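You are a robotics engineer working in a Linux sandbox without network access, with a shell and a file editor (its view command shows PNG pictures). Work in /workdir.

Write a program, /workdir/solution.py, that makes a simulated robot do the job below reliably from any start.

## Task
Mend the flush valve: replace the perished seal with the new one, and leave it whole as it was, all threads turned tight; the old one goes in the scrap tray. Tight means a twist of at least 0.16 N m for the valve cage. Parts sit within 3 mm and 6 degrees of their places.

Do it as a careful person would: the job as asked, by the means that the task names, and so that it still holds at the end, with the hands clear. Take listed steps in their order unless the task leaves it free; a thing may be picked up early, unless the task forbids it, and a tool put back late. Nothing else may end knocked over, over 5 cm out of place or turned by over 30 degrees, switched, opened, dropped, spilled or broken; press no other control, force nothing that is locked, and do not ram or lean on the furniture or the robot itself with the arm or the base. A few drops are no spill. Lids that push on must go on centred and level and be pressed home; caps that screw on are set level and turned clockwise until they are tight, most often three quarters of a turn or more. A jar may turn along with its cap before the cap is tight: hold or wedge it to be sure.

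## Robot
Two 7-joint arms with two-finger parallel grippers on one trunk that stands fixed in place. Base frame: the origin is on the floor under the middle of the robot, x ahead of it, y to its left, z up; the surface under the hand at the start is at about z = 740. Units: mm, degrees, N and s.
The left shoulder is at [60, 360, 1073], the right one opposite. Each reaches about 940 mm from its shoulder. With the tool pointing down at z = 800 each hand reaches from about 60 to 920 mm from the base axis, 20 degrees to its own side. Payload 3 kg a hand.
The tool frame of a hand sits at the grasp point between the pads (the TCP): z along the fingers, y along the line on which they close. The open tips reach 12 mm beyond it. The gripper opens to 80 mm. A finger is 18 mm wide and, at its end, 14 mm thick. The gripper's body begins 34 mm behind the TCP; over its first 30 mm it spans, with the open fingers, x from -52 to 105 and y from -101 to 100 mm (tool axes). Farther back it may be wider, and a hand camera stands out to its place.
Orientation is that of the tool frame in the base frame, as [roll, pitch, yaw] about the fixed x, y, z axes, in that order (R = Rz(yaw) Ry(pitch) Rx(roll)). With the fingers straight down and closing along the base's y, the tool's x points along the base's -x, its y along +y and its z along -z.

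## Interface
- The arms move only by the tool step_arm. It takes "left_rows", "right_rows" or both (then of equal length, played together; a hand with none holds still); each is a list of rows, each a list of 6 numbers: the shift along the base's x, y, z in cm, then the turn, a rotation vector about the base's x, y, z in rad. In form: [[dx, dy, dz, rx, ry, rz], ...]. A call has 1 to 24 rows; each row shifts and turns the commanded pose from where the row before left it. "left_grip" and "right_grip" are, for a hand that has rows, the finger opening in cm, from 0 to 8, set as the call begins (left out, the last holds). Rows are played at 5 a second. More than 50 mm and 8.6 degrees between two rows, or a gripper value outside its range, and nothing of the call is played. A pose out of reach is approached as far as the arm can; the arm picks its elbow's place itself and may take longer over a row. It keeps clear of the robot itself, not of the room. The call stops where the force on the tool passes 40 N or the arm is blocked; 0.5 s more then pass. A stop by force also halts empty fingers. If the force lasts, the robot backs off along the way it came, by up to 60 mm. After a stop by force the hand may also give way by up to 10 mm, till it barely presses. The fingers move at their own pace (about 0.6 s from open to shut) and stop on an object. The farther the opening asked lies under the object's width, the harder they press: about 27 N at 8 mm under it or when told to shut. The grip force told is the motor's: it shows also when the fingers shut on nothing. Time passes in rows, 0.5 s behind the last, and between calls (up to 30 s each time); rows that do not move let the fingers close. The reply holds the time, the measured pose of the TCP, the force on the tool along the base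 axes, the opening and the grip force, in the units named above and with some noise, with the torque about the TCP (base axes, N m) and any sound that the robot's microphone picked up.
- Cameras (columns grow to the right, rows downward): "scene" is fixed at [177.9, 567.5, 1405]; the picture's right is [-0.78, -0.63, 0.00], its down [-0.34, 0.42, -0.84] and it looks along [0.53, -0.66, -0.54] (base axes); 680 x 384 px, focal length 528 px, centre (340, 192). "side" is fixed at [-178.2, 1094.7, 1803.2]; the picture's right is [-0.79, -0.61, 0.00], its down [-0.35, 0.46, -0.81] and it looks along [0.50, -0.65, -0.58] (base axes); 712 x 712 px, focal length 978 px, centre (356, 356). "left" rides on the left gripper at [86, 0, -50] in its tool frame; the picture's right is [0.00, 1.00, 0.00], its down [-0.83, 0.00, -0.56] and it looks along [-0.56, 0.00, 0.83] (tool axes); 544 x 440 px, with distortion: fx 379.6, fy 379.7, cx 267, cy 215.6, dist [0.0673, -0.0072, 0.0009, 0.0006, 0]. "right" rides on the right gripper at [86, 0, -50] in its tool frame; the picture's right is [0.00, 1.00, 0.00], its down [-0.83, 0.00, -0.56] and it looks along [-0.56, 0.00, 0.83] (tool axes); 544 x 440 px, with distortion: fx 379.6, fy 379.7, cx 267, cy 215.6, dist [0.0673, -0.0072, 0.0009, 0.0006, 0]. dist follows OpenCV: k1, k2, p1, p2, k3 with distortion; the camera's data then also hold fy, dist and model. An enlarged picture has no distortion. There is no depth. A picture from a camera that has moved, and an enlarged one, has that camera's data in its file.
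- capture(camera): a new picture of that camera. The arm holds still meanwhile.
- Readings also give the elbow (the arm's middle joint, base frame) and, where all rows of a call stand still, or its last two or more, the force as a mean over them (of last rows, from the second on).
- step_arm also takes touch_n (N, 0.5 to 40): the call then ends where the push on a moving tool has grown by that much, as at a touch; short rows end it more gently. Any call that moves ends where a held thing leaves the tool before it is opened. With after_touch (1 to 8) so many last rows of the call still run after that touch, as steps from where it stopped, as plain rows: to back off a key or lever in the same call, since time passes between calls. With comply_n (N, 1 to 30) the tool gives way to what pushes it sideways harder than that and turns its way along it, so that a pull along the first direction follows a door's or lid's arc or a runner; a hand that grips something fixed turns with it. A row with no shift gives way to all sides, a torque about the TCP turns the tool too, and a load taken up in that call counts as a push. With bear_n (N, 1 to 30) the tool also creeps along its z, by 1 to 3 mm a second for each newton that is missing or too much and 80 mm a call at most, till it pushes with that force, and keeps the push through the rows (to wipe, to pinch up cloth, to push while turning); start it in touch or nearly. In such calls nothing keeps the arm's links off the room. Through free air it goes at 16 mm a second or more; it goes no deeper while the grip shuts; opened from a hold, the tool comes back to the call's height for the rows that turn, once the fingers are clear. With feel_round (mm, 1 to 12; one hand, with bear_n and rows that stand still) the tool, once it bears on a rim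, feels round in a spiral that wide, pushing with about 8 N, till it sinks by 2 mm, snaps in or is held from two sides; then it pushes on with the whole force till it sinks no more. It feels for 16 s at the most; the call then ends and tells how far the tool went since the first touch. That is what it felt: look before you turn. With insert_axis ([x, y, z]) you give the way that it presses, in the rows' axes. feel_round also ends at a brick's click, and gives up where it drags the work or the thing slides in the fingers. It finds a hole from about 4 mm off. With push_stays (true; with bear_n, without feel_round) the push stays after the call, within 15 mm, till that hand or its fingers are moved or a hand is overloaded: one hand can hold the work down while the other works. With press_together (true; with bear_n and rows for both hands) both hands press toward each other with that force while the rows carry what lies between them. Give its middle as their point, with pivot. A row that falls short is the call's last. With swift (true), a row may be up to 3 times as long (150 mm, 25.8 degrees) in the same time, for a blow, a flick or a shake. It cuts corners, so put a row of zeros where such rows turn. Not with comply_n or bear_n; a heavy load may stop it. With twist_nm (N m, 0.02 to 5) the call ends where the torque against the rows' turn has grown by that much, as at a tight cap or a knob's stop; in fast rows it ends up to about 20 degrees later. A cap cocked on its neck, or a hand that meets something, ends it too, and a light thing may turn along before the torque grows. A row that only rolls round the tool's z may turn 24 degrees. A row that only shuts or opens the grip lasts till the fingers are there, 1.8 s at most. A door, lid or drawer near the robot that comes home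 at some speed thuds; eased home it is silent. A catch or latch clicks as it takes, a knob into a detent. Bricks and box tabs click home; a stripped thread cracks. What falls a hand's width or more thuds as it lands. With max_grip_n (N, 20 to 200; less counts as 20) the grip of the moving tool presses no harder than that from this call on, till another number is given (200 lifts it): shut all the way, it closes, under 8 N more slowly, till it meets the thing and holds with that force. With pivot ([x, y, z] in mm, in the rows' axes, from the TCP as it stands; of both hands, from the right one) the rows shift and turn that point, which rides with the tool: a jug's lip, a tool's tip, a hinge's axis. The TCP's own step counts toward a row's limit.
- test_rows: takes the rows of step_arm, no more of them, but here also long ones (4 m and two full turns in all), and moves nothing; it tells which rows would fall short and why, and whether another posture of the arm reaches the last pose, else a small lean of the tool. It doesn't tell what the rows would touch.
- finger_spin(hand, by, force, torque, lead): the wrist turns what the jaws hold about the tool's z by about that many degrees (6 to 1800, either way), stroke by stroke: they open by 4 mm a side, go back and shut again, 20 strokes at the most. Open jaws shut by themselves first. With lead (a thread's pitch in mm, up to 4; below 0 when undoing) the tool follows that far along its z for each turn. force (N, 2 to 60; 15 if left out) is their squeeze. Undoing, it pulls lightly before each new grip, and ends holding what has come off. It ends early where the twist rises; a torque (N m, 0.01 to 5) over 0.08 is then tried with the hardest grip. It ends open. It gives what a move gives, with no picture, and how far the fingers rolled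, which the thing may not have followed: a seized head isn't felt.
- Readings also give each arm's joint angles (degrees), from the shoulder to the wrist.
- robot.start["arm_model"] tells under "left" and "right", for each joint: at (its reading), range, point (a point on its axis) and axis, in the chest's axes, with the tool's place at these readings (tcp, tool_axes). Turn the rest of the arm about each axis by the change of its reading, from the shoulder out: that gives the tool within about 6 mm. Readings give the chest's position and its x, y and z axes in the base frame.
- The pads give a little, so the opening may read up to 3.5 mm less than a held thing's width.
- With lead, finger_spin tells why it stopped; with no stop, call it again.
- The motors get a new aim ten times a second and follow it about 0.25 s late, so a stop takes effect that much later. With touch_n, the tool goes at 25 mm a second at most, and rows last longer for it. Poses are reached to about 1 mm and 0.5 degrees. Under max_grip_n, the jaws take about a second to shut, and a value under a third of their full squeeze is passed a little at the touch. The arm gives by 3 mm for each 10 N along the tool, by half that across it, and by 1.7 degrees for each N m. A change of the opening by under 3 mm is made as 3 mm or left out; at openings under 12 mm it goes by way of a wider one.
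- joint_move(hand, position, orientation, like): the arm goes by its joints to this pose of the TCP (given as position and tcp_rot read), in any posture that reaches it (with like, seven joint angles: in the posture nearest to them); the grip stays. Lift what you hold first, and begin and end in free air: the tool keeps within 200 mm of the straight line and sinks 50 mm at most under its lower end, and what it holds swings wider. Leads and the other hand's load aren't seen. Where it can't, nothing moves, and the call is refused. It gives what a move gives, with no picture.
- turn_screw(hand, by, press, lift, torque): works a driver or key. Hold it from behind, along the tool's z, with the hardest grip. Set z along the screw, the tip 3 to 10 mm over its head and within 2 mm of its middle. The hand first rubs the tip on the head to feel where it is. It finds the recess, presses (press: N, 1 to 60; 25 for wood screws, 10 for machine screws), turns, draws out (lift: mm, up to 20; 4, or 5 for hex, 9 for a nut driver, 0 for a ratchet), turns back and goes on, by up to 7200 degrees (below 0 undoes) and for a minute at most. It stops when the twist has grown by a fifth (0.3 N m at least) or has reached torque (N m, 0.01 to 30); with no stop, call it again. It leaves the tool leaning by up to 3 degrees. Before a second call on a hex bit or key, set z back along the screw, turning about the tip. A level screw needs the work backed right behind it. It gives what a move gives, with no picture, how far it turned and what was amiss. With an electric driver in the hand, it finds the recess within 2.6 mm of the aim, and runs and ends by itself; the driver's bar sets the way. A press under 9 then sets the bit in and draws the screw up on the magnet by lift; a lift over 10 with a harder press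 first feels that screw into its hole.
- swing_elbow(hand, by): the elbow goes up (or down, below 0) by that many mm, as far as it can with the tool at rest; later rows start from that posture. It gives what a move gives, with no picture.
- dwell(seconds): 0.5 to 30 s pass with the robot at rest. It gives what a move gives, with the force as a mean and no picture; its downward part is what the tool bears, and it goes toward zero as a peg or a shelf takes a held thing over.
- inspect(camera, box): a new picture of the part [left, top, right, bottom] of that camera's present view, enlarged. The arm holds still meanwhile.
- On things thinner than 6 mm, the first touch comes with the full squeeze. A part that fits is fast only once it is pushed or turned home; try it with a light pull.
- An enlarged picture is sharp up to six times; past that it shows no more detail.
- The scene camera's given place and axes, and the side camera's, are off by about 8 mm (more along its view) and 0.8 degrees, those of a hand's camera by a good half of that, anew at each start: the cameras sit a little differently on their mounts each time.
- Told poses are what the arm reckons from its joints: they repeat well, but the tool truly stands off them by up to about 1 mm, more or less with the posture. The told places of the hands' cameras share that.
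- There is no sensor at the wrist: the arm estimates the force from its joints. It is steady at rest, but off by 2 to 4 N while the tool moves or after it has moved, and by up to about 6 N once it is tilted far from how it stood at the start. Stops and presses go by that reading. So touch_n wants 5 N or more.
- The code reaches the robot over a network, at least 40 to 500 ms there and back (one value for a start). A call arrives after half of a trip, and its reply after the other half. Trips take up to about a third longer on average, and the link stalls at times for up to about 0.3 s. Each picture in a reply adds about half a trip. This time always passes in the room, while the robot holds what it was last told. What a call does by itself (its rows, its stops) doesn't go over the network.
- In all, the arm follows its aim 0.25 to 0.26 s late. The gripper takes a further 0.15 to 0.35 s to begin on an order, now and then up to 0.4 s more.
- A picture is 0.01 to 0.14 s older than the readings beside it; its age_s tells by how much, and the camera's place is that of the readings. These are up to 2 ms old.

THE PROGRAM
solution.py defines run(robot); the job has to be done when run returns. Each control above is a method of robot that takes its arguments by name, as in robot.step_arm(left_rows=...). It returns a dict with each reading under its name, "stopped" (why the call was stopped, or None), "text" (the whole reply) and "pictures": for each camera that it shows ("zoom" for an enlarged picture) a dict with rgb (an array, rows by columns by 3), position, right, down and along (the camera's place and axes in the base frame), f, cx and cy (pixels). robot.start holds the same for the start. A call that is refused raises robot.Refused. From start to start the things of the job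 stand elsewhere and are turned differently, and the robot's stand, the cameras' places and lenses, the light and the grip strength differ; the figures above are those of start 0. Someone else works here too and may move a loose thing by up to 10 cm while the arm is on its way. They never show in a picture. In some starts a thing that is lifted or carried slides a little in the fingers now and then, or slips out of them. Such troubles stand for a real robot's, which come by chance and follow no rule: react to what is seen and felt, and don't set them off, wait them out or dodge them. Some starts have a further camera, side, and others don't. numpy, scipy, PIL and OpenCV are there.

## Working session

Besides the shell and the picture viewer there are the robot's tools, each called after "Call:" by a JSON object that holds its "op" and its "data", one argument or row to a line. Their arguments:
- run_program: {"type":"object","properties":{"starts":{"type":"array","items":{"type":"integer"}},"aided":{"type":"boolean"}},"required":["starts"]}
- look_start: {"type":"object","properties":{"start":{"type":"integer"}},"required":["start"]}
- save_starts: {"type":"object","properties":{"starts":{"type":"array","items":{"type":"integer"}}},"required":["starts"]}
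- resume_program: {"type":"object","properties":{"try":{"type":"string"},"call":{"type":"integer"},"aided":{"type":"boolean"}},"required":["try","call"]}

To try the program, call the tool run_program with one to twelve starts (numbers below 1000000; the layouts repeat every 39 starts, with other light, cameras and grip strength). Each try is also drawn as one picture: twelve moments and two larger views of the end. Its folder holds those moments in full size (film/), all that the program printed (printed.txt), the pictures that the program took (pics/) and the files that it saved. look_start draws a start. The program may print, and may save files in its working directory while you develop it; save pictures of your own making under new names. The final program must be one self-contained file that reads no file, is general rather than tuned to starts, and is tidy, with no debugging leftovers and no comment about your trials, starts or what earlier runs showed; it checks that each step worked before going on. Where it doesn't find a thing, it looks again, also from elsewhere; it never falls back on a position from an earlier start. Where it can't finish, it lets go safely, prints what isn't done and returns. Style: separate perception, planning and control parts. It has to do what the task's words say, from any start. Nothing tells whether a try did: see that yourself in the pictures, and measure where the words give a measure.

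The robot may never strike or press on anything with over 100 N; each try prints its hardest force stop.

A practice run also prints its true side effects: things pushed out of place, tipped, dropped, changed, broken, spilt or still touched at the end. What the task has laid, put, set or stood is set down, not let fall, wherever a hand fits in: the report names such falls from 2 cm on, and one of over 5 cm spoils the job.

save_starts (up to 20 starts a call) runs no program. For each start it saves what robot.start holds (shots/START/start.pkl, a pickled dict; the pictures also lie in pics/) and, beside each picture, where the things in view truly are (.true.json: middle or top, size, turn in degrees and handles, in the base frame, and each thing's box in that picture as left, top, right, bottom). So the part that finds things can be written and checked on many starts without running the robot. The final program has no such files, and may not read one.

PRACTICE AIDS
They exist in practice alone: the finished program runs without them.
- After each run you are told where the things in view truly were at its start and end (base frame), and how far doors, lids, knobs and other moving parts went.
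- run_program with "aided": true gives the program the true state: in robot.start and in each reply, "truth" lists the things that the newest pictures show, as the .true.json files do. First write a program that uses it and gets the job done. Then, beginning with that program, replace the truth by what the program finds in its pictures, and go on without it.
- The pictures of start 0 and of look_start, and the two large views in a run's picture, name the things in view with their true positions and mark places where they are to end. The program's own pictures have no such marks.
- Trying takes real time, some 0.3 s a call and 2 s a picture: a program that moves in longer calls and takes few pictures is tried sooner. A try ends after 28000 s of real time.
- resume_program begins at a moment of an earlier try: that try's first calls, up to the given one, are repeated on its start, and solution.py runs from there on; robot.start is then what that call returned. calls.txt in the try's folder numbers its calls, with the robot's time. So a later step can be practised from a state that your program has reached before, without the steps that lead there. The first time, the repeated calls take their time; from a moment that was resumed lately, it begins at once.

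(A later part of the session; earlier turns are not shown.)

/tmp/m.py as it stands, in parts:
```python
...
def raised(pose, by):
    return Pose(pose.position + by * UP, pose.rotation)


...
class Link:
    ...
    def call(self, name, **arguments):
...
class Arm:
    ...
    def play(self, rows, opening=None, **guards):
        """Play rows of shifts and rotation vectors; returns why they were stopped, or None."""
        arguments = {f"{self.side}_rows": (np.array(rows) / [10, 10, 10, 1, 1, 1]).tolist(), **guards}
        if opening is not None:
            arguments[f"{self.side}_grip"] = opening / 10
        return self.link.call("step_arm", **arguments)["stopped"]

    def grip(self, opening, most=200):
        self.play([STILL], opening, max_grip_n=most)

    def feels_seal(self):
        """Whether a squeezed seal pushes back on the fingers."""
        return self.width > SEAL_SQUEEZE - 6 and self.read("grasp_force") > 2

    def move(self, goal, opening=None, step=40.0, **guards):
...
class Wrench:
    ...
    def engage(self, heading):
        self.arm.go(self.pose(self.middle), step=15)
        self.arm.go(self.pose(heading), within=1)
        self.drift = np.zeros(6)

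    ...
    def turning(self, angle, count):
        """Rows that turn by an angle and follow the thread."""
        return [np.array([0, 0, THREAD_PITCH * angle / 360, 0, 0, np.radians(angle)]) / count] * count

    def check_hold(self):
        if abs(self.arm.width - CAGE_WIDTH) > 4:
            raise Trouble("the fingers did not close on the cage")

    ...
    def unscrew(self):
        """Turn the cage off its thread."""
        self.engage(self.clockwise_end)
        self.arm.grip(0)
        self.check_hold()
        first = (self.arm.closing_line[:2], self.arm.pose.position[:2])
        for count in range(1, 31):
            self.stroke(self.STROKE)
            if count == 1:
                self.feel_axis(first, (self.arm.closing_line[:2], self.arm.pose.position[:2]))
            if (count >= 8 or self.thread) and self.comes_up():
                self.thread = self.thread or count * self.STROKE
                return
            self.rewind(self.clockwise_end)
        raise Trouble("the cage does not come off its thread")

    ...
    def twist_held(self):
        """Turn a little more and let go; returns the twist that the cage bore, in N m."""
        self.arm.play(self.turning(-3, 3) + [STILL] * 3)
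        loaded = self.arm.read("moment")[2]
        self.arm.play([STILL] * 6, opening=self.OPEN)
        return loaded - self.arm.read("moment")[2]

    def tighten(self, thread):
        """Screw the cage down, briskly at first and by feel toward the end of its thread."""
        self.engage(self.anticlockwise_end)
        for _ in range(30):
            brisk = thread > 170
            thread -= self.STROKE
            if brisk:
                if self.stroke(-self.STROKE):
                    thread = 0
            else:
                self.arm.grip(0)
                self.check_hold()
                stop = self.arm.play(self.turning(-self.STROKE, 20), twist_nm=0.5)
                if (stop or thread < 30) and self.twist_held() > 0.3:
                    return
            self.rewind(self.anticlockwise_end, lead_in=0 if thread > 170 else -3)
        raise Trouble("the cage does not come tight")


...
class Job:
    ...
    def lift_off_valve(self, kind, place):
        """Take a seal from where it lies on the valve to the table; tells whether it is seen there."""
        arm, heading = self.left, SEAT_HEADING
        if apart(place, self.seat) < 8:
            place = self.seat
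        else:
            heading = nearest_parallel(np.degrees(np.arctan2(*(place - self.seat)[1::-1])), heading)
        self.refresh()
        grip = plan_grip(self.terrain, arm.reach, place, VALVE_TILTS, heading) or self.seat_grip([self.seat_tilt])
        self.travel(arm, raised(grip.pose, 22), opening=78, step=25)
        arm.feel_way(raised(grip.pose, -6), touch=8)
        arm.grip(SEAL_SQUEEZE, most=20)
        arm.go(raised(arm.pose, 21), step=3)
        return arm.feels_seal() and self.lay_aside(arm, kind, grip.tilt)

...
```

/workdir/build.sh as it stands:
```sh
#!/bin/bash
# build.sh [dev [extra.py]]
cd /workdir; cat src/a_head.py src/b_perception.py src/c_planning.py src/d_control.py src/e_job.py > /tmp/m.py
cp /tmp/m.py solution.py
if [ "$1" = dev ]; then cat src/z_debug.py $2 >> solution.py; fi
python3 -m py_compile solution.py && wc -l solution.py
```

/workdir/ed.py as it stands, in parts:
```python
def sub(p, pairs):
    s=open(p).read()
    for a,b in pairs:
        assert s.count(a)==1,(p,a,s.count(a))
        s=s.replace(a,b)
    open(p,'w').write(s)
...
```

```bash
cd /workdir && cat src/b_perception.py
```

```text
# ----------------------------------------------------------------- perception

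def white_balance(picture):
    """Gains for red, green and blue that give the commonest colour, the table's, its usual tint."""
    log = np.log(cv2.GaussianBlur(np.asarray(picture["rgb"], np.float32), (0, 0), 2) + 8)
    casts = (log - log[..., 1:2] - TABLE_TINT)[..., ::2].reshape(-1, 2)
    edges = np.arange(-0.305, 0.31, 0.01)
    counts = ndimage.gaussian_filter(np.histogram2d(*casts.T, bins=[edges, edges])[0], 3)
    red, blue = edges[list(np.unravel_index(np.argmax(counts), counts.shape))] + 0.005
    return np.exp([-red, 0, -blue]).astype(np.float32)


class View:
    """A picture with its camera; mount is the correction of the camera's told pose."""

    def __init__(self, picture, gains, mount=None):
        self.mount = np.zeros(6) if mount is None else mount
        self.told_position = np.array(picture["position"], float)
        self.told_axes = np.column_stack([picture[k] for k in ("right", "down", "along")])
        self.focal = float(picture["f"])
        self.lens = np.array([[self.focal, 0, picture["cx"]],
                              [0, picture.get("fy", self.focal), picture["cy"]], [0, 0, 1]], float)
        self.distortion = np.array(picture.get("dist", np.zeros(5)), float)
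        self.rgb = cv2.GaussianBlur(np.asarray(picture["rgb"], np.float32), (0, 0), 0.8)
        self.glare = self.rgb.min(axis=2) > 240
        self.rgb *= gains
        self.log = np.log(self.rgb + 8)

    def pose(self, mount=None):
        mount = self.mount if mount is None else mount
        return (self.told_position + self.told_axes @ mount[:3],
                self.told_axes @ Rotation.from_rotvec(mount[3:]).as_matrix())

    def rays(self, pixels):
        """Directions through pixels, in the camera's own frame."""
        if len(pixels) == 0:
            return np.zeros((0, 3))
        pixels = np.asarray(pixels, float).reshape(-1, 1, 2)
        flat = cv2.undistortPoints(pixels, self.lens, self.distortion)[:, 0]
        return np.column_stack([flat, np.ones(len(flat))])

    def places(self, pixels, z):
        """Where the rays through pixels meet the height z."""
        eye, axes = self.pose()
        way = self.rays(pixels) @ axes.T
        return eye + way * ((z - eye[2]) / np.minimum(way[:, 2], -1e-3))[:, None]

    def project(self, points):
        eye, axes = self.pose()
        local = (points - eye) @ axes
        depth = np.maximum(local[..., 2], 0.7 * np.hypot(local[..., 0], local[..., 1]) + 1e-6)
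        x, y = local[..., 0] / depth, local[..., 1] / depth
        k1, k2, p1, p2, k3 = self.distortion
        r2 = x * x + y * y
        gain = 1 + r2 * (k1 + r2 * (k2 + r2 * k3))
        bent = np.stack([x * gain + 2 * p1 * x * y + p2 * (r2 + 2 * x * x),
                         y * gain + p1 * (r2 + 2 * y * y) + 2 * p2 * x * y], -1)
        return bent * np.diag(self.lens)[:2] + self.lens[:2, 2]

    def sample(self, image, points, outside=0.0):
        """The values of an image of this view at a two-dimensional array of points."""
        pixels = self.project(points).astype(np.float32)
        return cv2.remap(image.astype(np.float32), pixels, None, cv2.INTER_LINEAR,
                         borderMode=cv2.BORDER_CONSTANT, borderValue=outside)

    def pixels_per_mm(self, point):
        return self.focal / np.linalg.norm(self.told_position - point)

    def coloured_like(self, ring):
        """Mask of the pixels that have a ring's colour."""
        others = np.delete(self.log, ring.channel, axis=2).max(axis=2)
        return (self.log[..., ring.channel] - others > ring.purity).astype(np.uint8)

    def bare_table(self):
        """Mask of the pixels that have the greenish colour of the table top."""
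        red, green, blue = cv2.split(cv2.GaussianBlur(self.log, (0, 0), 1.5))
        tint = green - red
        greenish = (tint > np.percentile(tint, 75) - 0.085) & (blue - green < 0.12)
        mask = greenish & (green > np.median(green[greenish]) - 0.7) & ~self.glare
        _, labels, stats, _ = cv2.connectedComponentsWithStats(mask.astype(np.uint8))
        return mask & (stats[:, cv2.CC_STAT_AREA] > 3000)[labels]


def grid(centre, half, cell, z):
    """A square of points at height z; the first index runs along x."""
    steps = np.arange(-half, half + cell / 2, cell)
    x, y = np.meshgrid(centre[0] + steps, centre[1] + steps, indexing="ij")
    return np.stack([x, y, np.full_like(x, z)], -1)


def disc(radius):
    return cv2.getStructuringElement(cv2.MORPH_ELLIPSE, (2 * radius + 1, 2 * radius + 1))


def is_free(view, spot, radius):
    """Whether the view shows bare table all round a spot."""
    points = grid(spot, radius, 3.0, TABLE)
    inside = np.linalg.norm(points - at(spot, TABLE), axis=-1) <= radius
    return view.sample(view.bare_table(), points)[inside].mean() > 0.97


def spot_stop_rings(view):
    """Places of the green things that are as wide as the stop ring, the likeliest first."""
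    mask = view.coloured_like(STOP_RING)
    count, labels = cv2.connectedComponents(cv2.dilate(mask, disc(3)))
    found = []
    for label in range(1, count):
        pixels = np.argwhere((labels == label) & (mask > 0))[:, ::-1]
        if len(pixels) < 12:
            continue
        places = view.places(pixels, STOP_RING_HEIGHT)
        middle = places.mean(axis=0)
        across = np.cross(UP, middle - view.pose()[0])
        width = np.ptp(places @ across) / (np.linalg.norm(across) + 1e-9)
        if 31 < width < 52:
            found.append((abs(width - 2 * STOP_RING.outer), middle))
    return [middle for _, middle in sorted(found, key=lambda f: f[0])]


def rank_stop_rings(views):
    """Places of the stop ring as guessed from several views; the best agreed and nearest first."""
    guesses = [guess for view in views for guess in spot_stop_rings(view)]
    ranked = []
    for guess in sorted(guesses, key=lambda g: (-sum(apart(g, o) < 55 for o in guesses), g[0])):
        if all(apart(guess, other) > 55 for other in ranked):
            ranked.append(np.median([o for o in guesses if apart(guess, o) < 55], axis=0))
    return ranked


def spot_seal(view, kind, z, near, within=400.0):
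    """Place of the red new seal or the brown old one, lying flat at height z, or None.

    Either is a ring that is warmer in colour than its hole and its surroundings.
    """
    cell = 2.0
    points = grid(near, within + 44, cell, z + SEAL.height / 2)
    warmth = view.log[..., 0] - (view.log[..., 1] + view.log[..., 2]) / 2
    usual = float(np.median(warmth))
    if kind is OLD:
        warmth[cv2.dilate(view.coloured_like(SEAL), disc(4)) > 0] = usual
    top_view = view.sample(warmth, points, outside=usual)
    x, y, _ = np.moveaxis(grid((0, 0), 42, cell, 0), -1, 0)
    radius, angle = np.hypot(x, y), np.arctan2(y, x)

    def mean_over(region):
        return cv2.filter2D(top_view, -1, (region / region.sum()).astype(np.float32))

    wall = (radius > 20.5) & (radius < 26.5)
    sector = np.floor(angle * 4 / np.pi).astype(int) % 8
    sectors = np.sort([mean_over(wall & (sector == k)) for k in range(8)], axis=0)
    ground = np.maximum(mean_over(radius < 12), mean_over((radius > 35) & (radius < 41)))
    score = sectors[1:5].mean(axis=0) - ground
    score[np.linalg.norm(points[..., :2] - near[:2], axis=-1) > within] = 0
    best = np.unravel_index(np.argmax(score), score.shape)
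    if score[best] < kind.warmth:
        return None
    peak = (score > 0.9 * score[best]) & (np.linalg.norm(points - points[best], axis=-1) < 8)
    return at(points[peak].mean(axis=0), z)


def spot_on_valve(view, kind, valve):
    """Middle of a seal that lies anyhow on the pale valve, or None; its apparent size tells how far off it is."""
    mask = view.coloured_like(SEAL)
    if kind is OLD:
        colour = cv2.GaussianBlur(view.log, (0, 0), 1.2)
        plate = np.median(view.sample(colour, grid(valve, 50, 4.0, PLATE[2])), axis=(0, 1))
        red, green, blue = cv2.split(colour - plate)
        brown = (3 * (red - blue) - green > 0.5) & (red > green - 0.05) & (red > blue + 0.03)
        mask = (brown & (cv2.dilate(mask, disc(4)) == 0)).astype(np.uint8)
    mask = cv2.morphologyEx(cv2.morphologyEx(mask, cv2.MORPH_OPEN, disc(3)), cv2.MORPH_CLOSE, disc(8))
    eye, axes = view.pose()
    for contour in cv2.findContours(mask, cv2.RETR_EXTERNAL, cv2.CHAIN_APPROX_SIMPLE)[0]:
        rays = view.rays(cv2.convexHull(contour)) @ axes.T
        rays /= np.linalg.norm(rays, axis=1, keepdims=True)
        spans = np.linalg.norm(rays[:, None] - rays, axis=2)
        moments = cv2.moments(cv2.convexHull(contour))
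        if moments["m00"] < 0.25 * (view.focal * spans.max()) ** 2 or moments["m00"] < 500:
            continue
        way = axes @ view.rays([[moments["m10"] / moments["m00"], moments["m01"] / moments["m00"]]])[0]
        middle = eye + way / np.linalg.norm(way) * 2 * SEAL.outer / spans.max()
        if apart(middle, valve) < 110 and PLATE[2] - 5 < middle[2] < SEAL_ON_SEAT + 15:
            return middle
    return None


def spot_tray(view, near):
    """Middle of the dark scrap tray and the heading of its long sides, or None; it has table all round it."""
    points = grid(near, 400, 2.0, TABLE + 12)
    table = view.bare_table()
    dark = view.log[..., 1] < np.median(view.log[..., 1][table]) - 0.35
    mask = (view.sample(dark & ~table, points) > 0.5).astype(np.uint8)
    mask = cv2.morphologyEx(cv2.morphologyEx(mask, cv2.MORPH_CLOSE, disc(2)), cv2.MORPH_OPEN, disc(2))
    bare, best, most = view.sample(table, points), None, 0.6
    for contour in cv2.findContours(mask, cv2.RETR_EXTERNAL, cv2.CHAIN_APPROX_SIMPLE)[0]:
        corners = points[contour[:, 0, 1], contour[:, 0, 0], :2].astype(np.float32)
        middle, (length, breadth), heading = cv2.minAreaRect(corners)
        if length < breadth:
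            length, breadth, heading = breadth, length, heading + 90
        excess = np.subtract((length, breadth), TRAY_SIZE)
        if np.all((excess > -10) & (excess < 30)) and cv2.contourArea(corners) > 0.8 * length * breadth:
            inside = cv2.drawContours(np.zeros_like(mask), [contour], 0, 1, cv2.FILLED)
            share = bare[cv2.dilate(inside, disc(10)) > cv2.dilate(inside, disc(4))].mean()
            if share > most:
                best, most = (at(middle, TABLE), heading), share
    return best


class Outline:
    """The edges of a green or red ring in one view, traced near where it is expected."""

    def __init__(self, view, ring, centre, slack, hole=False):
        self.view, self.ring = view, ring
        rim = [centre + heading_vector(a) * (ring.outer + slack) + UP * z * (ring.height + slack) / 2
               for a in range(0, 360, 15) for z in (-1, 1)]
        region = np.zeros(view.log.shape[:2], np.uint8)
        cv2.fillConvexPoly(region, cv2.convexHull(view.project(np.array(rim)).astype(np.int32)), 1)
        mask = cv2.morphologyEx(region * view.coloured_like(ring), cv2.MORPH_OPEN, disc(1))
        contours, family = cv2.findContours(mask, cv2.RETR_CCOMP, cv2.CHAIN_APPROX_NONE)
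        self.outer = self.inner = np.zeros((0, 3))
        if not contours:
            return
        points = np.vstack(contours)[:, 0]
        hull = cv2.convexHull(points)
        on_hull = [cv2.pointPolygonTest(hull, (float(u), float(v)), True) < 1.2 for u, v in points]
        self.outer = self._trace(points[on_hull])
        holes = [c for c, links in zip(contours, family[0])
                 if links[3] >= 0 and cv2.contourArea(c) > 0.05 * cv2.contourArea(hull)]
        if hole and holes:
            self.inner = self._trace(max(holes, key=cv2.contourArea)[:, 0])

    def _trace(self, pixels):
        """Rays through the points near these pixels where the ring's colour has half faded."""
        rows, columns = self.view.log.shape[:2]
        pixels = pixels[np.all((pixels > 5) & (pixels < [columns - 6, rows - 6]), axis=1)]
        colour = 1.5 * self.view.rgb[..., self.ring.channel] - 0.5 * self.view.rgb.sum(axis=2)
        slopes = np.gradient(cv2.GaussianBlur(colour, (0, 0), 1.5))
        outward = -np.column_stack([s[pixels[:, 1], pixels[:, 0]] for s in slopes[::-1]])
        outward /= np.linalg.norm(outward, axis=1, keepdims=True) + 1e-9
        steps = np.arange(-3.375, 5.5, 0.25)
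        line = pixels[:, None] + outward[:, None] * steps[:, None]
        profile = ndimage.map_coordinates(colour, [line[..., 1], line[..., 0]], order=1, mode="nearest")
        inside, outside = profile[:, :4].mean(axis=1)[:, None], profile[:, -4:].mean(axis=1)[:, None]
        share = np.clip((profile - outside) / np.maximum(inside - outside, 1), 0, 1)
        return self.view.rays(pixels + outward * (-3.5 + 0.25 * share.sum(axis=1))[:, None])

    def is_whole(self, centre):
        """Whether enough of the ring shows to measure it."""
        return len(self.outer) > 1.8 * self.ring.outer * self.view.pixels_per_mm(centre)

    def misfit(self, centre, frame=np.eye(3), mount=None, growth=0.0):
        """Distances of the edges from those of a ring at centre; frame maps into the ring's axes."""
        eye, axes = self.view.pose(mount)
        eye = frame @ (eye - centre)

        def cuts(rays, half):
            way = rays @ (frame @ axes).T
            return [eye[:2] + way[:, :2] * ((z - eye[2]) / way[:, 2])[:, None] for z in (half, -half)]

        top, bottom = cuts(self.outer, self.ring.height / 2)
        chord = bottom - top
        share = np.clip(-(top * chord).sum(axis=1) / ((chord * chord).sum(axis=1) + 1e-9), 0, 1)
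        errors = np.linalg.norm(top + chord * share[:, None], axis=1) - self.ring.outer - growth
        if len(self.inner):
            ends = cuts(self.inner, self.ring.height / 2 - self.ring.chamfer)
            errors = np.r_[errors, np.linalg.norm(ends, axis=2).max(axis=0) - self.ring.inner + growth]
        return errors


Fit = namedtuple("Fit", "centre normal error")


def robust_fit(misfits, start, spread):
    """Unknowns, each near zero within its spread, for which several outlines fit best.

    misfits gives the errors of each outline in pixels; stray edges count for less and less.
    """
    def residuals(x, tolerance):
        damped = [np.sign(e) * tolerance * np.sqrt(np.log1p((e / tolerance) ** 2) * 30 / len(e)) for e in misfits(x)]
        return np.concatenate([0.5 * x / spread] + damped)

    for tolerance in (6.0, 2.0, 0.8):
        start = least_squares(residuals, start, x_scale=spread, args=(tolerance,), max_nfev=25).x
    return start


def fit_ring(outline, centre, loose=(10, 10, 0.01), lean=0.01, squeeze=None):
    """Pose of a traced ring, or None where too little of it shows.

    loose and lean are how far its place and its slant may differ from the expected ones;
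    squeeze is the direction in which the fingers flatten it, and their opening.
    """
    if not outline.is_whole(centre):
        return None
    way, width = squeeze or (UP, 2 * outline.ring.outer)
    spread = np.r_[loose, np.radians([lean, lean]), 0.01 if squeeze else 1e-4]

    def errors(x):
        stretch = np.eye(3) + np.outer(way, way) * (2 * outline.ring.outer / width - 1 + x[5])
        return outline.misfit(centre + x[:3], Rotation.from_rotvec([x[3], x[4], 0]).as_matrix().T @ stretch)

    x = robust_fit(lambda x: [errors(x) * outline.view.pixels_per_mm(centre)], np.zeros(6), spread)
    return Fit(centre + x[:3], Rotation.from_rotvec([x[3], x[4], 0]).apply(UP),
               float(np.percentile(np.abs(errors(x)), 70)))


class Landmark:
    """A ring that stood still while one camera saw it from several places."""

    def __init__(self, ring, centre, loose=10.0):
        self.ring, self.outlines = ring, []
        self.centre, self.expected = np.array(centre), np.array(centre)
        self.spread = np.array([loose, loose, 0.5, 0.1])

    def add(self, view, slack):
        """Trace the ring in one more view; tells whether it was there."""
        outline = Outline(view, self.ring, self.centre, slack + 4, hole=self.ring is SEAL)
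        fit = fit_ring(outline, self.centre, loose=(10, 10, 3))
        if fit is None or fit.error > 1.5 or apart(fit.centre, self.centre) > slack:
            return False
        self.outlines.append(outline)
        return True


def calibrate(mount, landmarks):
    """Adjust a camera's mount, and the landmarks' centres, till all its views agree."""
    spread = np.concatenate([[3.5] * 3, np.radians([0.3] * 3)] + [m.spread for m in landmarks])

    def misfits(x):
        return [outline.misfit(mark.expected + own[:3], mount=x[:6], growth=own[3])
                * outline.view.pixels_per_mm(mark.expected)
                for mark, own in zip(landmarks, x[6:].reshape(-1, 4)) for outline in mark.outlines]

    start = np.concatenate([mount] + [np.r_[m.centre - m.expected, 0] for m in landmarks])
    x = robust_fit(misfits, start, spread)
    mount[:] = x[:6]
    for mark, own in zip(landmarks, x[6:].reshape(-1, 4)):
        mark.centre = mark.expected + own[:3]


def locate_stop_ring(view, expected, loose=(0.4, 0.4, 20)):
    """Middle of the stop ring if it stands upright near the expected place, else None."""
    fit = fit_ring(Outline(view, STOP_RING, expected, 16), expected, loose)
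    if fit is None or fit.error > 1.5 or np.any(np.abs(fit.centre - expected) > np.add(loose, 3)):
        return None
    return fit.centre


def is_real_seal(view, place):
    """Whether a red ring has the seal's size and lies on the table; a printed one does not."""
    fit = fit_ring(Outline(view, SEAL, place, 10, hole=True), place, loose=(10, 10, 1))
    return fit is not None and fit.error < 2.0 and apart(fit.centre, place) < 8
```

```bash
cd /workdir && cat src/c_planning.py; cat ed.py; cat steps.sh; ls exp runs
```

```text
# ------------------------------------------------------------------- planning

Pose = namedtuple("Pose", "position rotation")
Grip = namedtuple("Grip", "pose tilt")

OPEN_FOR_SEAL = 69.0


def attitude(heading, tilt=0.0, spin=0.0):
    """The tool pointing down, tilted toward a heading and then spun about its own axis."""
    return Rotation.from_euler("ZYZ", [heading, 180 - tilt, spin], degrees=True)


def side_pose(axis, heading, z, back=0.0):
    """The tool level, camera on top, pointing at an upright axis from some way back."""
    return Pose(at(axis, z) - back * heading_vector(heading), attitude(heading, 90, 180))


def grip_pose(centre, heading, tilt):
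    """The fingers astride a flat seal, their tips just above what it lies on."""
    rise = 12 * np.cos(np.radians(tilt)) + 9 * abs(np.sin(np.radians(tilt))) - 3.8
    return Pose(centre + rise * UP, attitude(heading, tilt))


def raised(pose, by):
    return Pose(pose.position + by * UP, pose.rotation)


def between(a, b, share):
    turn = (b.rotation * a.rotation.inv()).as_rotvec()
    return Pose(a.position + share * (b.position - a.position), Rotation.from_rotvec(share * turn) * a.rotation)


def hand_underside():
    """Points on the underside of the open hand with its camera, in the tool frame."""
    gap = OPEN_FOR_SEAL / 2
    faces = [((-20, 20), (-101, 101), -34), ((-32, 32), (-101, 101), -62), ((-53, -20), (-21, 21), -54),
             ((90, 106), (-23, 23), -35), ((64, 116), (-23, 23), -55), ((20, 70), (-12, 12), -72),
             ((-55, 55), (-55, 55), -105)]
    for side in (1, -1):
        for thickness, z in ((14, 12), (20, -12), (27, -30)):
            faces.append(((-9, 9), (side * gap, side * (gap + thickness)), z))
    return np.array([(x, y, z) for xs, ys, z in faces
                     for x in np.linspace(*xs, int(abs(xs[1] - xs[0])) // 8 + 2)
                     for y in np.linspace(*ys, int(abs(ys[1] - ys[0])) // 8 + 2)])


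HAND_UNDERSIDE = hand_underside()


class Reach:
    """What one arm can reach, judged by the distance from its shoulder to its wrist."""

    FLANGE, WRIST_OFFSET, WRIST_RADIUS, LONGEST = 207.0, 88.0, 62.0, 702.0
    CROSSING = 220.0  # how far a hand may go over to the other's side

    def __init__(self, shoulder):
        self.shoulder, self.side = shoulder, np.sign(shoulder[1])
        self.turns = np.arange(-180, 101, 5) * self.side  # of the wrist, from the bearing

    def bearing(self, place):
        return float(np.degrees(np.arctan2(place[1] - self.shoulder[1], place[0] - self.shoulder[0])))

    def wrist(self, pose):
        """The middle of the wrist, and the direction from the tool's axis out to it."""
        axis = pose.rotation.apply(UP)
        flange = pose.position - self.FLANGE * axis
        inward = np.cross(axis, np.cross(self.shoulder - flange, axis))
        inward /= np.linalg.norm(inward)
        return flange + self.WRIST_OFFSET * inward, inward

    def wrist_underside(self, pose):
        """Points under the wrist and the end of the forearm, which bulges to the right."""
        middle, inward = self.wrist(pose)
        rightward = np.cross(inward, pose.rotation.apply(UP))
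        back = np.cross(rightward, UP)
        return np.array([middle + a * back + b * rightward - self.WRIST_RADIUS * UP
                         for a in range(-40, 121, 20) for b in range(-50, 126, 25)])

    def stretch(self, pose):
        return np.linalg.norm(self.wrist(pose)[0] - self.shoulder)

    def allows(self, pose):
        return self.stretch(pose) < self.LONGEST and self.side * pose.position[1] > -self.CROSSING

    def gaze(self, target, heading, height, tilt=0):
        """A pose at this height whose camera looks at the target, tilted more where reach needs it."""
        for more in range(tilt, 36, 5):
            rotation = attitude(heading, more)
            eye, looks = rotation.apply(CAMERA_AT), rotation.apply(CAMERA_LOOKS)
            pose = Pose(target - eye - looks * (target[2] - eye[2] - height) / looks[2], rotation)
            if self.allows(pose):
                break
        return pose


class Terrain:
    """Heights of what stands on the table round the valve.

    The valve is known by its shape. Whatever else hides the table is taken to rise
    steeply from its outline.
    """

    CELL, HALF, STEEPNESS, TALLEST = 2.0, 520.0, 1.8, 270.0
    MARGINS = (16, 12, 8, 5, 3)

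    def __init__(self, valve):
        self.valve = valve
        self.points = grid(valve, self.HALF, self.CELL, TABLE)
        self.bare = np.zeros(self.points.shape[:2], bool)
        self.levels, self.wrist_level = {}, None

    def circle(self, centre, radius):
        return np.linalg.norm(self.points[..., :2] - centre[:2], axis=-1) <= radius

    def box(self, origin, xs, ys, heading=0.0, border=0.0):
        offset = self.points - origin
        x, y = offset @ heading_vector(heading), offset @ heading_vector(heading + 90)
        return (x > xs[0] - border) & (x < xs[1] + border) & (y > ys[0] - border) & (y < ys[1] + border)

    def add(self, view):
        """Note where a hand's camera sees bare table, past its own fingers and past the stack."""
        mask = view.bare_table()
        mask[int(0.7 * len(mask)):] = False
        eye = view.pose()[0]
        sight = (eye - self.points)[..., :2] * 195 / (eye[2] - TABLE)
        offset = (self.valve - self.points)[..., :2]
        share = np.clip((offset * sight).sum(axis=-1) / ((sight * sight).sum(axis=-1) + 1e-9), 0, 1)
        past_stack = np.linalg.norm(offset - sight * share[..., None], axis=-1) > 36
        self.bare |= (view.sample(mask, self.points) > 0.5) & past_stack

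    def forget(self, spot, radius):
        """Take a part of the table as unknown, after something has moved there."""
        self.bare &= ~self.circle(spot, radius)

    def is_bare(self, spot, radius):
        return self.bare[self.circle(spot, radius)].mean() > 0.98

    def update(self, seals=(), target=None, stack=None):
        """Work the heights out anew.

        seals lie in the way; target is a seal to be picked up; stack is None while the
        stack stands on the valve, else the place and heading at which the right hand holds it.
        """
        hidden = ~self.bare & ~self.box(self.valve, *PLATE[:2], border=8)
        if target is not None:
            hidden &= ~self.circle(target, 38)
        hidden = cv2.morphologyEx(hidden.astype(np.uint8), cv2.MORPH_OPEN, disc(2))
        rise = np.minimum(cv2.distanceTransform(hidden, cv2.DIST_L2, 5) * self.CELL * self.STEEPNESS, self.TALLEST)
        solids = [(self.box(self.valve, *PLATE[:2]), PLATE[2])]
        solids += [(self.circle(self.valve + [x, y, 0], radius), top) for x, y, radius, top in POSTS]
        solids += [(self.circle(seal, 30), TABLE + SEAL.height) for seal in seals]
        if stack is None:
            solids += [(self.circle(self.valve, 39), TABLE + 90), (self.circle(self.valve, 29), TABLE + 195)]
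        else:
            place, heading = stack
            solids += [(self.circle(place, 45), TABLE + 178),
                       (self.box(place, (-110, -30), (-103, 103), heading), TABLE + 178),
                       (self.box(place, (-330, -30), (-60, 60), heading), TABLE + 260)]
        heights = np.zeros(hidden.shape, np.float32)
        for region, top in solids:
            heights[region] = np.maximum(heights[region], top)
        self.wrist_level = cv2.dilate(heights, disc(4)) + 5
        heights = np.maximum(heights, (TABLE + rise) * hidden)
        self.levels = {m: cv2.dilate(heights, disc(round(m / self.CELL))) + m for m in self.MARGINS}

    def is_above(self, points, level):
        cells = np.round((points[:, :2] - self.points[0, 0, :2]) / self.CELL).astype(int)
        return np.all(points[:, 2] > level[tuple(np.clip(cells, 0, len(level) - 1).T)])

    def clearance(self, reach, poses):
        """How wide a margin the hand keeps in all these poses; none where its wrist would touch."""
        if not self.is_above(np.vstack([reach.wrist_underside(p) for p in poses]), self.wrist_level):
            return 0
        points = np.vstack([p.position + p.rotation.apply(HAND_UNDERSIDE) for p in poses])
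        over_table = points[np.tile(HAND_UNDERSIDE[:, 2] < 0, len(poses)), 2].min() - TABLE  # finger tips aside
        return next((m for m in self.MARGINS if over_table > m / 2 and self.is_above(points, self.levels[m])), 0)

    def route(self, reach, start, goal):
        """The lowest way up, across and down that keeps well clear."""
        for z in TABLE + np.array([0, 55, 95, 130, 175, 225, 300]):
            a, b = (raised(p, max(z - p.position[2], 0)) for p in (start, goal))
            if self.clearance(reach, [between(a, b, s) for s in np.linspace(0, 1, 30)]) >= 12:
                break
        return [pose for pose, end in ((a, start), (b, goal)) if z > end.position[2] + 1] + [goal]


def rest_pose(reach):
    """Where a hand waits, high up on its own side."""
    return Pose(np.array([470, 520 * reach.side, OVERHEAD + 50]), attitude(-20 * reach.side))


def plan_grip(terrain, reach, centre, tilts, heading=None):
    """The best way to stand astride a seal, or None; the first of the tilts is preferred."""
    bearing = reach.bearing(centre)
    liked = bearing if heading is None else heading
    choices = sorted((0.03 * abs(bearing + turn - liked) + (tilt != tilts[0]) * (3 + 0.25 * abs(tilt)), turn, tilt)
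                     for tilt in tilts for turn in reach.turns)
    best, least = None, np.inf
    for cost, turn, tilt in choices:
        if cost >= least:
            break
        poses = [raised(grip_pose(centre, bearing + turn, tilt), by) for by in (0, 40, 80)]
        margin = all(map(reach.allows, poses)) and terrain.clearance(reach, poses)
        if margin and cost + 45 / margin - 2.8 < least:
            best, least = Grip(poses[0], tilt), cost + 45 / margin - 2.8
    return best


def plan_rest(terrain, reach, other_reach, tilt, seals):
    """A free place on the table for a seal, within reach of the other hand too if may be, and the grip there."""
    offsets = [(x, y) for x in (-145, -180, -215) for y in range(-60, 181, 30)]
    offsets += [(x, y) for x in (-80, -30) for y in (150, 200, 250)]

    def drawback(place):
        handy = other_reach.allows(grip_pose(place, other_reach.bearing(place), 10))
        return apart(place, terrain.valve) + 500 * (not handy)

    for place in sorted((at(terrain.valve + [x, y, 0], SEAL_ON_TABLE) for x, y in offsets), key=drawback):
        if terrain.is_bare(place, 50) and all(apart(place, seal) > 100 for seal in seals):
            grip = plan_grip(terrain, reach, place, [tilt], heading=-50 * reach.side)
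            if grip and terrain.clearance(reach, [grip.pose]) >= 12:
                return place, grip
    raise Trouble("there is no free place to lay a seal down")


def plan_park(view, reach, valve, seals):
    """A free place and a heading for the right hand to hold the stack at, away from the seals."""
    heading = -15.0
    places = [valve + [x, y, 0] for x, y in
              ((-150, -270), (-145, -230), (-140, -190), (-190, -250), (-190, -190), (-110, -170), (-150, -340))]
    places = [p for p in places if reach.stretch(side_pose(p, heading, TUBE_GRIP)) > 265 and is_free(view, p, 48)]
    if not places:
        raise Trouble("there is no free place to hold the stack")
    return max(places, key=lambda p: min([220] + [apart(p, seal) for seal in seals])), heading


def sub(p, pairs):
    s=open(p).read()
    for a,b in pairs:
        assert s.count(a)==1,(p,a,s.count(a))
        s=s.replace(a,b)
    open(p,'w').write(s)
def between(p,a,b):
    s=open(p).read(); i=s.index(a); return s[i:s.index(b,i)]
A,B,C,D,J=['src/'+n+'.py' for n in ('a_head','b_perception','c_planning','d_control','e_job')]
#!/bin/bash
# steps.sh RUN: the steps of each try, in short
for f in runs/$1*/log.txt; do echo -n "$(echo $f | sed 's/.*start//; s/\/.*//'): "; grep -o "^== [a-z_]*\|twist_held: .*\|left the tool\|leant on\|passed its limit\|as much as was asked\|is_seated: False\|held_offset: None\|stack_slide: .*" $f | sed 's/== //; s/twist_held: /tw/; s/left the tool/L/; s/as much as was asked/T/; s/stack_slide: /sl/; s/  */ /g' | tr '\n' ' ' | sed 's/survey measure_valve search unscrew_cage lift_stack/A/; s/remove_old_seal lift_off_valve \(L \)*lay_aside/B/; s/fetch_new_seal stand_astride lower_on_seat/C/; s/return_stack/R/; s/tighten_cage//; s/scrap_old_seal find_tray pick_seal stand_astride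 find_tray/D/; s/stand_astride/sa/g; s/fetch_new_seal/fetch/g' | cut -c1-330; echo; done | grep .
exp:
e1.py
e1_body.py
e2.py
model.py

runs:
003_start0
004_start0
005_start0
006_start0
007_start0
008_start0
009_start0
010_start0
011_start0
012_start0
013_start0
014_start0
015_start11
015_start12
015_start15
015_start18
015_start23
015_start25
015_start27
015_start7
016_start11
016_start15
016_start27
016_start7
017_start0
017_start12
017_start13
017_start18
017_start21
017_start23
017_start24
017_start26
017_start29
017_start33
017_start6
017_start7
018_start39
018_start46
018_start51
018_start52
018_start57
018_start60
018_start62
018_start68
019_start60
020_start107
020_start111
020_start62
020_start85
020_start90
020_start91
020_start96
020_start99
021_start107
021_start111
021_start118
021_start119
021_start123
021_start125
021_start62
021_start85
021_start96
022_start161
022_start163
022_start165
022_start168
022_start169
022_start174
022_start177
022_start179
022_start180
022_start185
022_start189
022_start190
```

```bash
cd /workdir && python3 - <<'EOF'
from ed import *
sub(D,[('''        self.engage(self.anticlockwise_end)
        for _ in range(30):
            brisk = thread > 170
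''','''        self.engage(self.anticlockwise_end)
        twist = 0.0
        for _ in range(30):
            brisk = thread > 170
'''),
('''                self.arm.grip(0)
                self.check_hold()
                stop = self.arm.play(self.turning(-self.STROKE, 20), twist_nm=0.5)
                if (stop or thread < 30) and self.twist_held() > 0.3:
                    return
''','''                self.arm.grip(0, most=25)  # the fingers slip before the thread is strained
                self.check_hold()
                stop = self.arm.play(self.turning(-self.STROKE, 20), twist_nm=0.5)
                before, twist = twist, self.twist_held() if stop or thread < 30 else 0.0
                if twist > 0.5 or min(before, twist) > 0.3:
                    return
'''),
('''        """Whether a squeezed seal pushes back on the fingers."""
''','''        """Whether a squeezed seal pushes back on the fingers."""
        self.link.call("dwell", seconds=0.5)
''')])
sub(J,[('raised(grip.pose, -6), touch=8','raised(grip.pose, -7.5), touch=8')])
EOF
./build.sh dev; grep -h -B6 -A3 "twist_held" runs/022_start177/log.txt | cut -c1-200 | tail -30
```

```text
1549 solution.py
[172] 321.7 step l n20 p=[659.8,130.4,848.3] h=104.4 tl=90.0 F=[-0.3,3.4,-0.6] Mz=0.75 w=54.9/37.4 q=[-14,46,20,110,98,72,22]  storing[660,130,874]y-48t0 valcage[660,130,819]y-44t0
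[173] 325.2 step l n13 g72.0 p=[660.0,129.9,847.7] h=150.8 tl=90.0 F=[-2.0,1.7,-1.1] Mz=0.25 w=71.8/0.1 q=[-15,42,30,127,159,69,-13]  
[174] 326.9 step l n1 g0.0 p=[659.9,129.9,847.9] h=150.7 tl=90.0 F=[-0.1,3.4,-0.9] Mz=0.24 w=53.5/38.2 q=[-15,42,30,127,159,69,-13]  
[175] 329.0 step l n20 p=[659.9,129.9,847.8] h=137.6 tl=90.0 F=[-1.1,2.7,0.0] Mz=0.41 w=53.5/38.2 q=[-16,42,27,124,141,65,-3] stopped in row 6 (left hand): the torque grew by the amount asked; the com
[176] 330.8 step l n6 p=[660.0,129.9,847.8] h=135.4 tl=90.0 F=[-2.9,-0.7,-0.3] Mz=0.85 w=53.5/38.2 q=[-16,42,27,123,138,65,-2]  storing[660,130,874]y-64t0 valcage[660,130,819]y-59t0
[177] 332.9 step l n6 g72.0 p=[660.0,129.9,847.9] h=135.1 tl=90.0 F=[-2.7,-0.9,0.0] Mz=0.65 w=71.8/0.0 q=[-16,42,27,123,138,65,-1]  
   -> twist_held: 0.20
[178] 335.3 step l n9 g72.0 p=[659.9,129.4,848.3] h=151.3 tl=90.0 F=[-2.8,1.4,-1.6] Mz=0.28 w=71.8/0.0 q=[-15,42,30,127,159,69,-13]  
[179] 336.9 step l n1 g0.0 p=[660.2,129.9,848.1] h=151.3 tl=90.0 F=[-2.9,1.2,-2.0] Mz=0.3 w=54.9/37.6 q=[-15,42,30,127,160,69,-13]  
[180] 338.9 step l n20 p=[660.0,129.9,848.0] h=143.4 tl=90.0 F=[-1.4,1.4,-1.4] Mz=0.49 w=54.9/37.1 q=[-16,42,29,125,149,66,-8] stopped in row 5 (left hand): the torque grew by the amount asked; the co
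[181] 340.6 step l n6 p=[659.8,130.1,848.0] h=142.4 tl=90.0 F=[-2.0,-0.2,-0.9] Mz=1.71 w=54.9/37.6 q=[-16,42,28,125,147,66,-7]  
[182] 342.8 step l n6 g72.0 p=[660.3,129.8,848.2] h=140.6 tl=90.0 F=[-3.2,1.0,-1.3] Mz=0.52 w=71.8/0.1 q=[-16,42,28,125,145,66,-6]  
   -> twist_held: 1.19
[183] 343.9 step l n1 g78.0 p=[660.3,129.8,848.2] h=140.6 tl=90.0 F=[-3.2,1.0,-1.3] Mz=0.51 w=77.7/0.0 q=[-16,42,28,125,145,66,-6]  
[184] 345.1 step l n3 p=[660.0,130.0,847.5] h=124.0 tl=90.1 F=[-2.4,2.5,-1.6] Mz=0.29 w=77.7/0.0 q=[-16,43,25,119,122,65,7]  
[185] 346.4 step l n4 p=[608.9,203.9,848.7] h=124.2 tl=90.1 F=[-2.0,-0.4,-1.4] Mz=0.55 w=77.7/0.0 q=[-23,37,22,131,116,72,6]  
```

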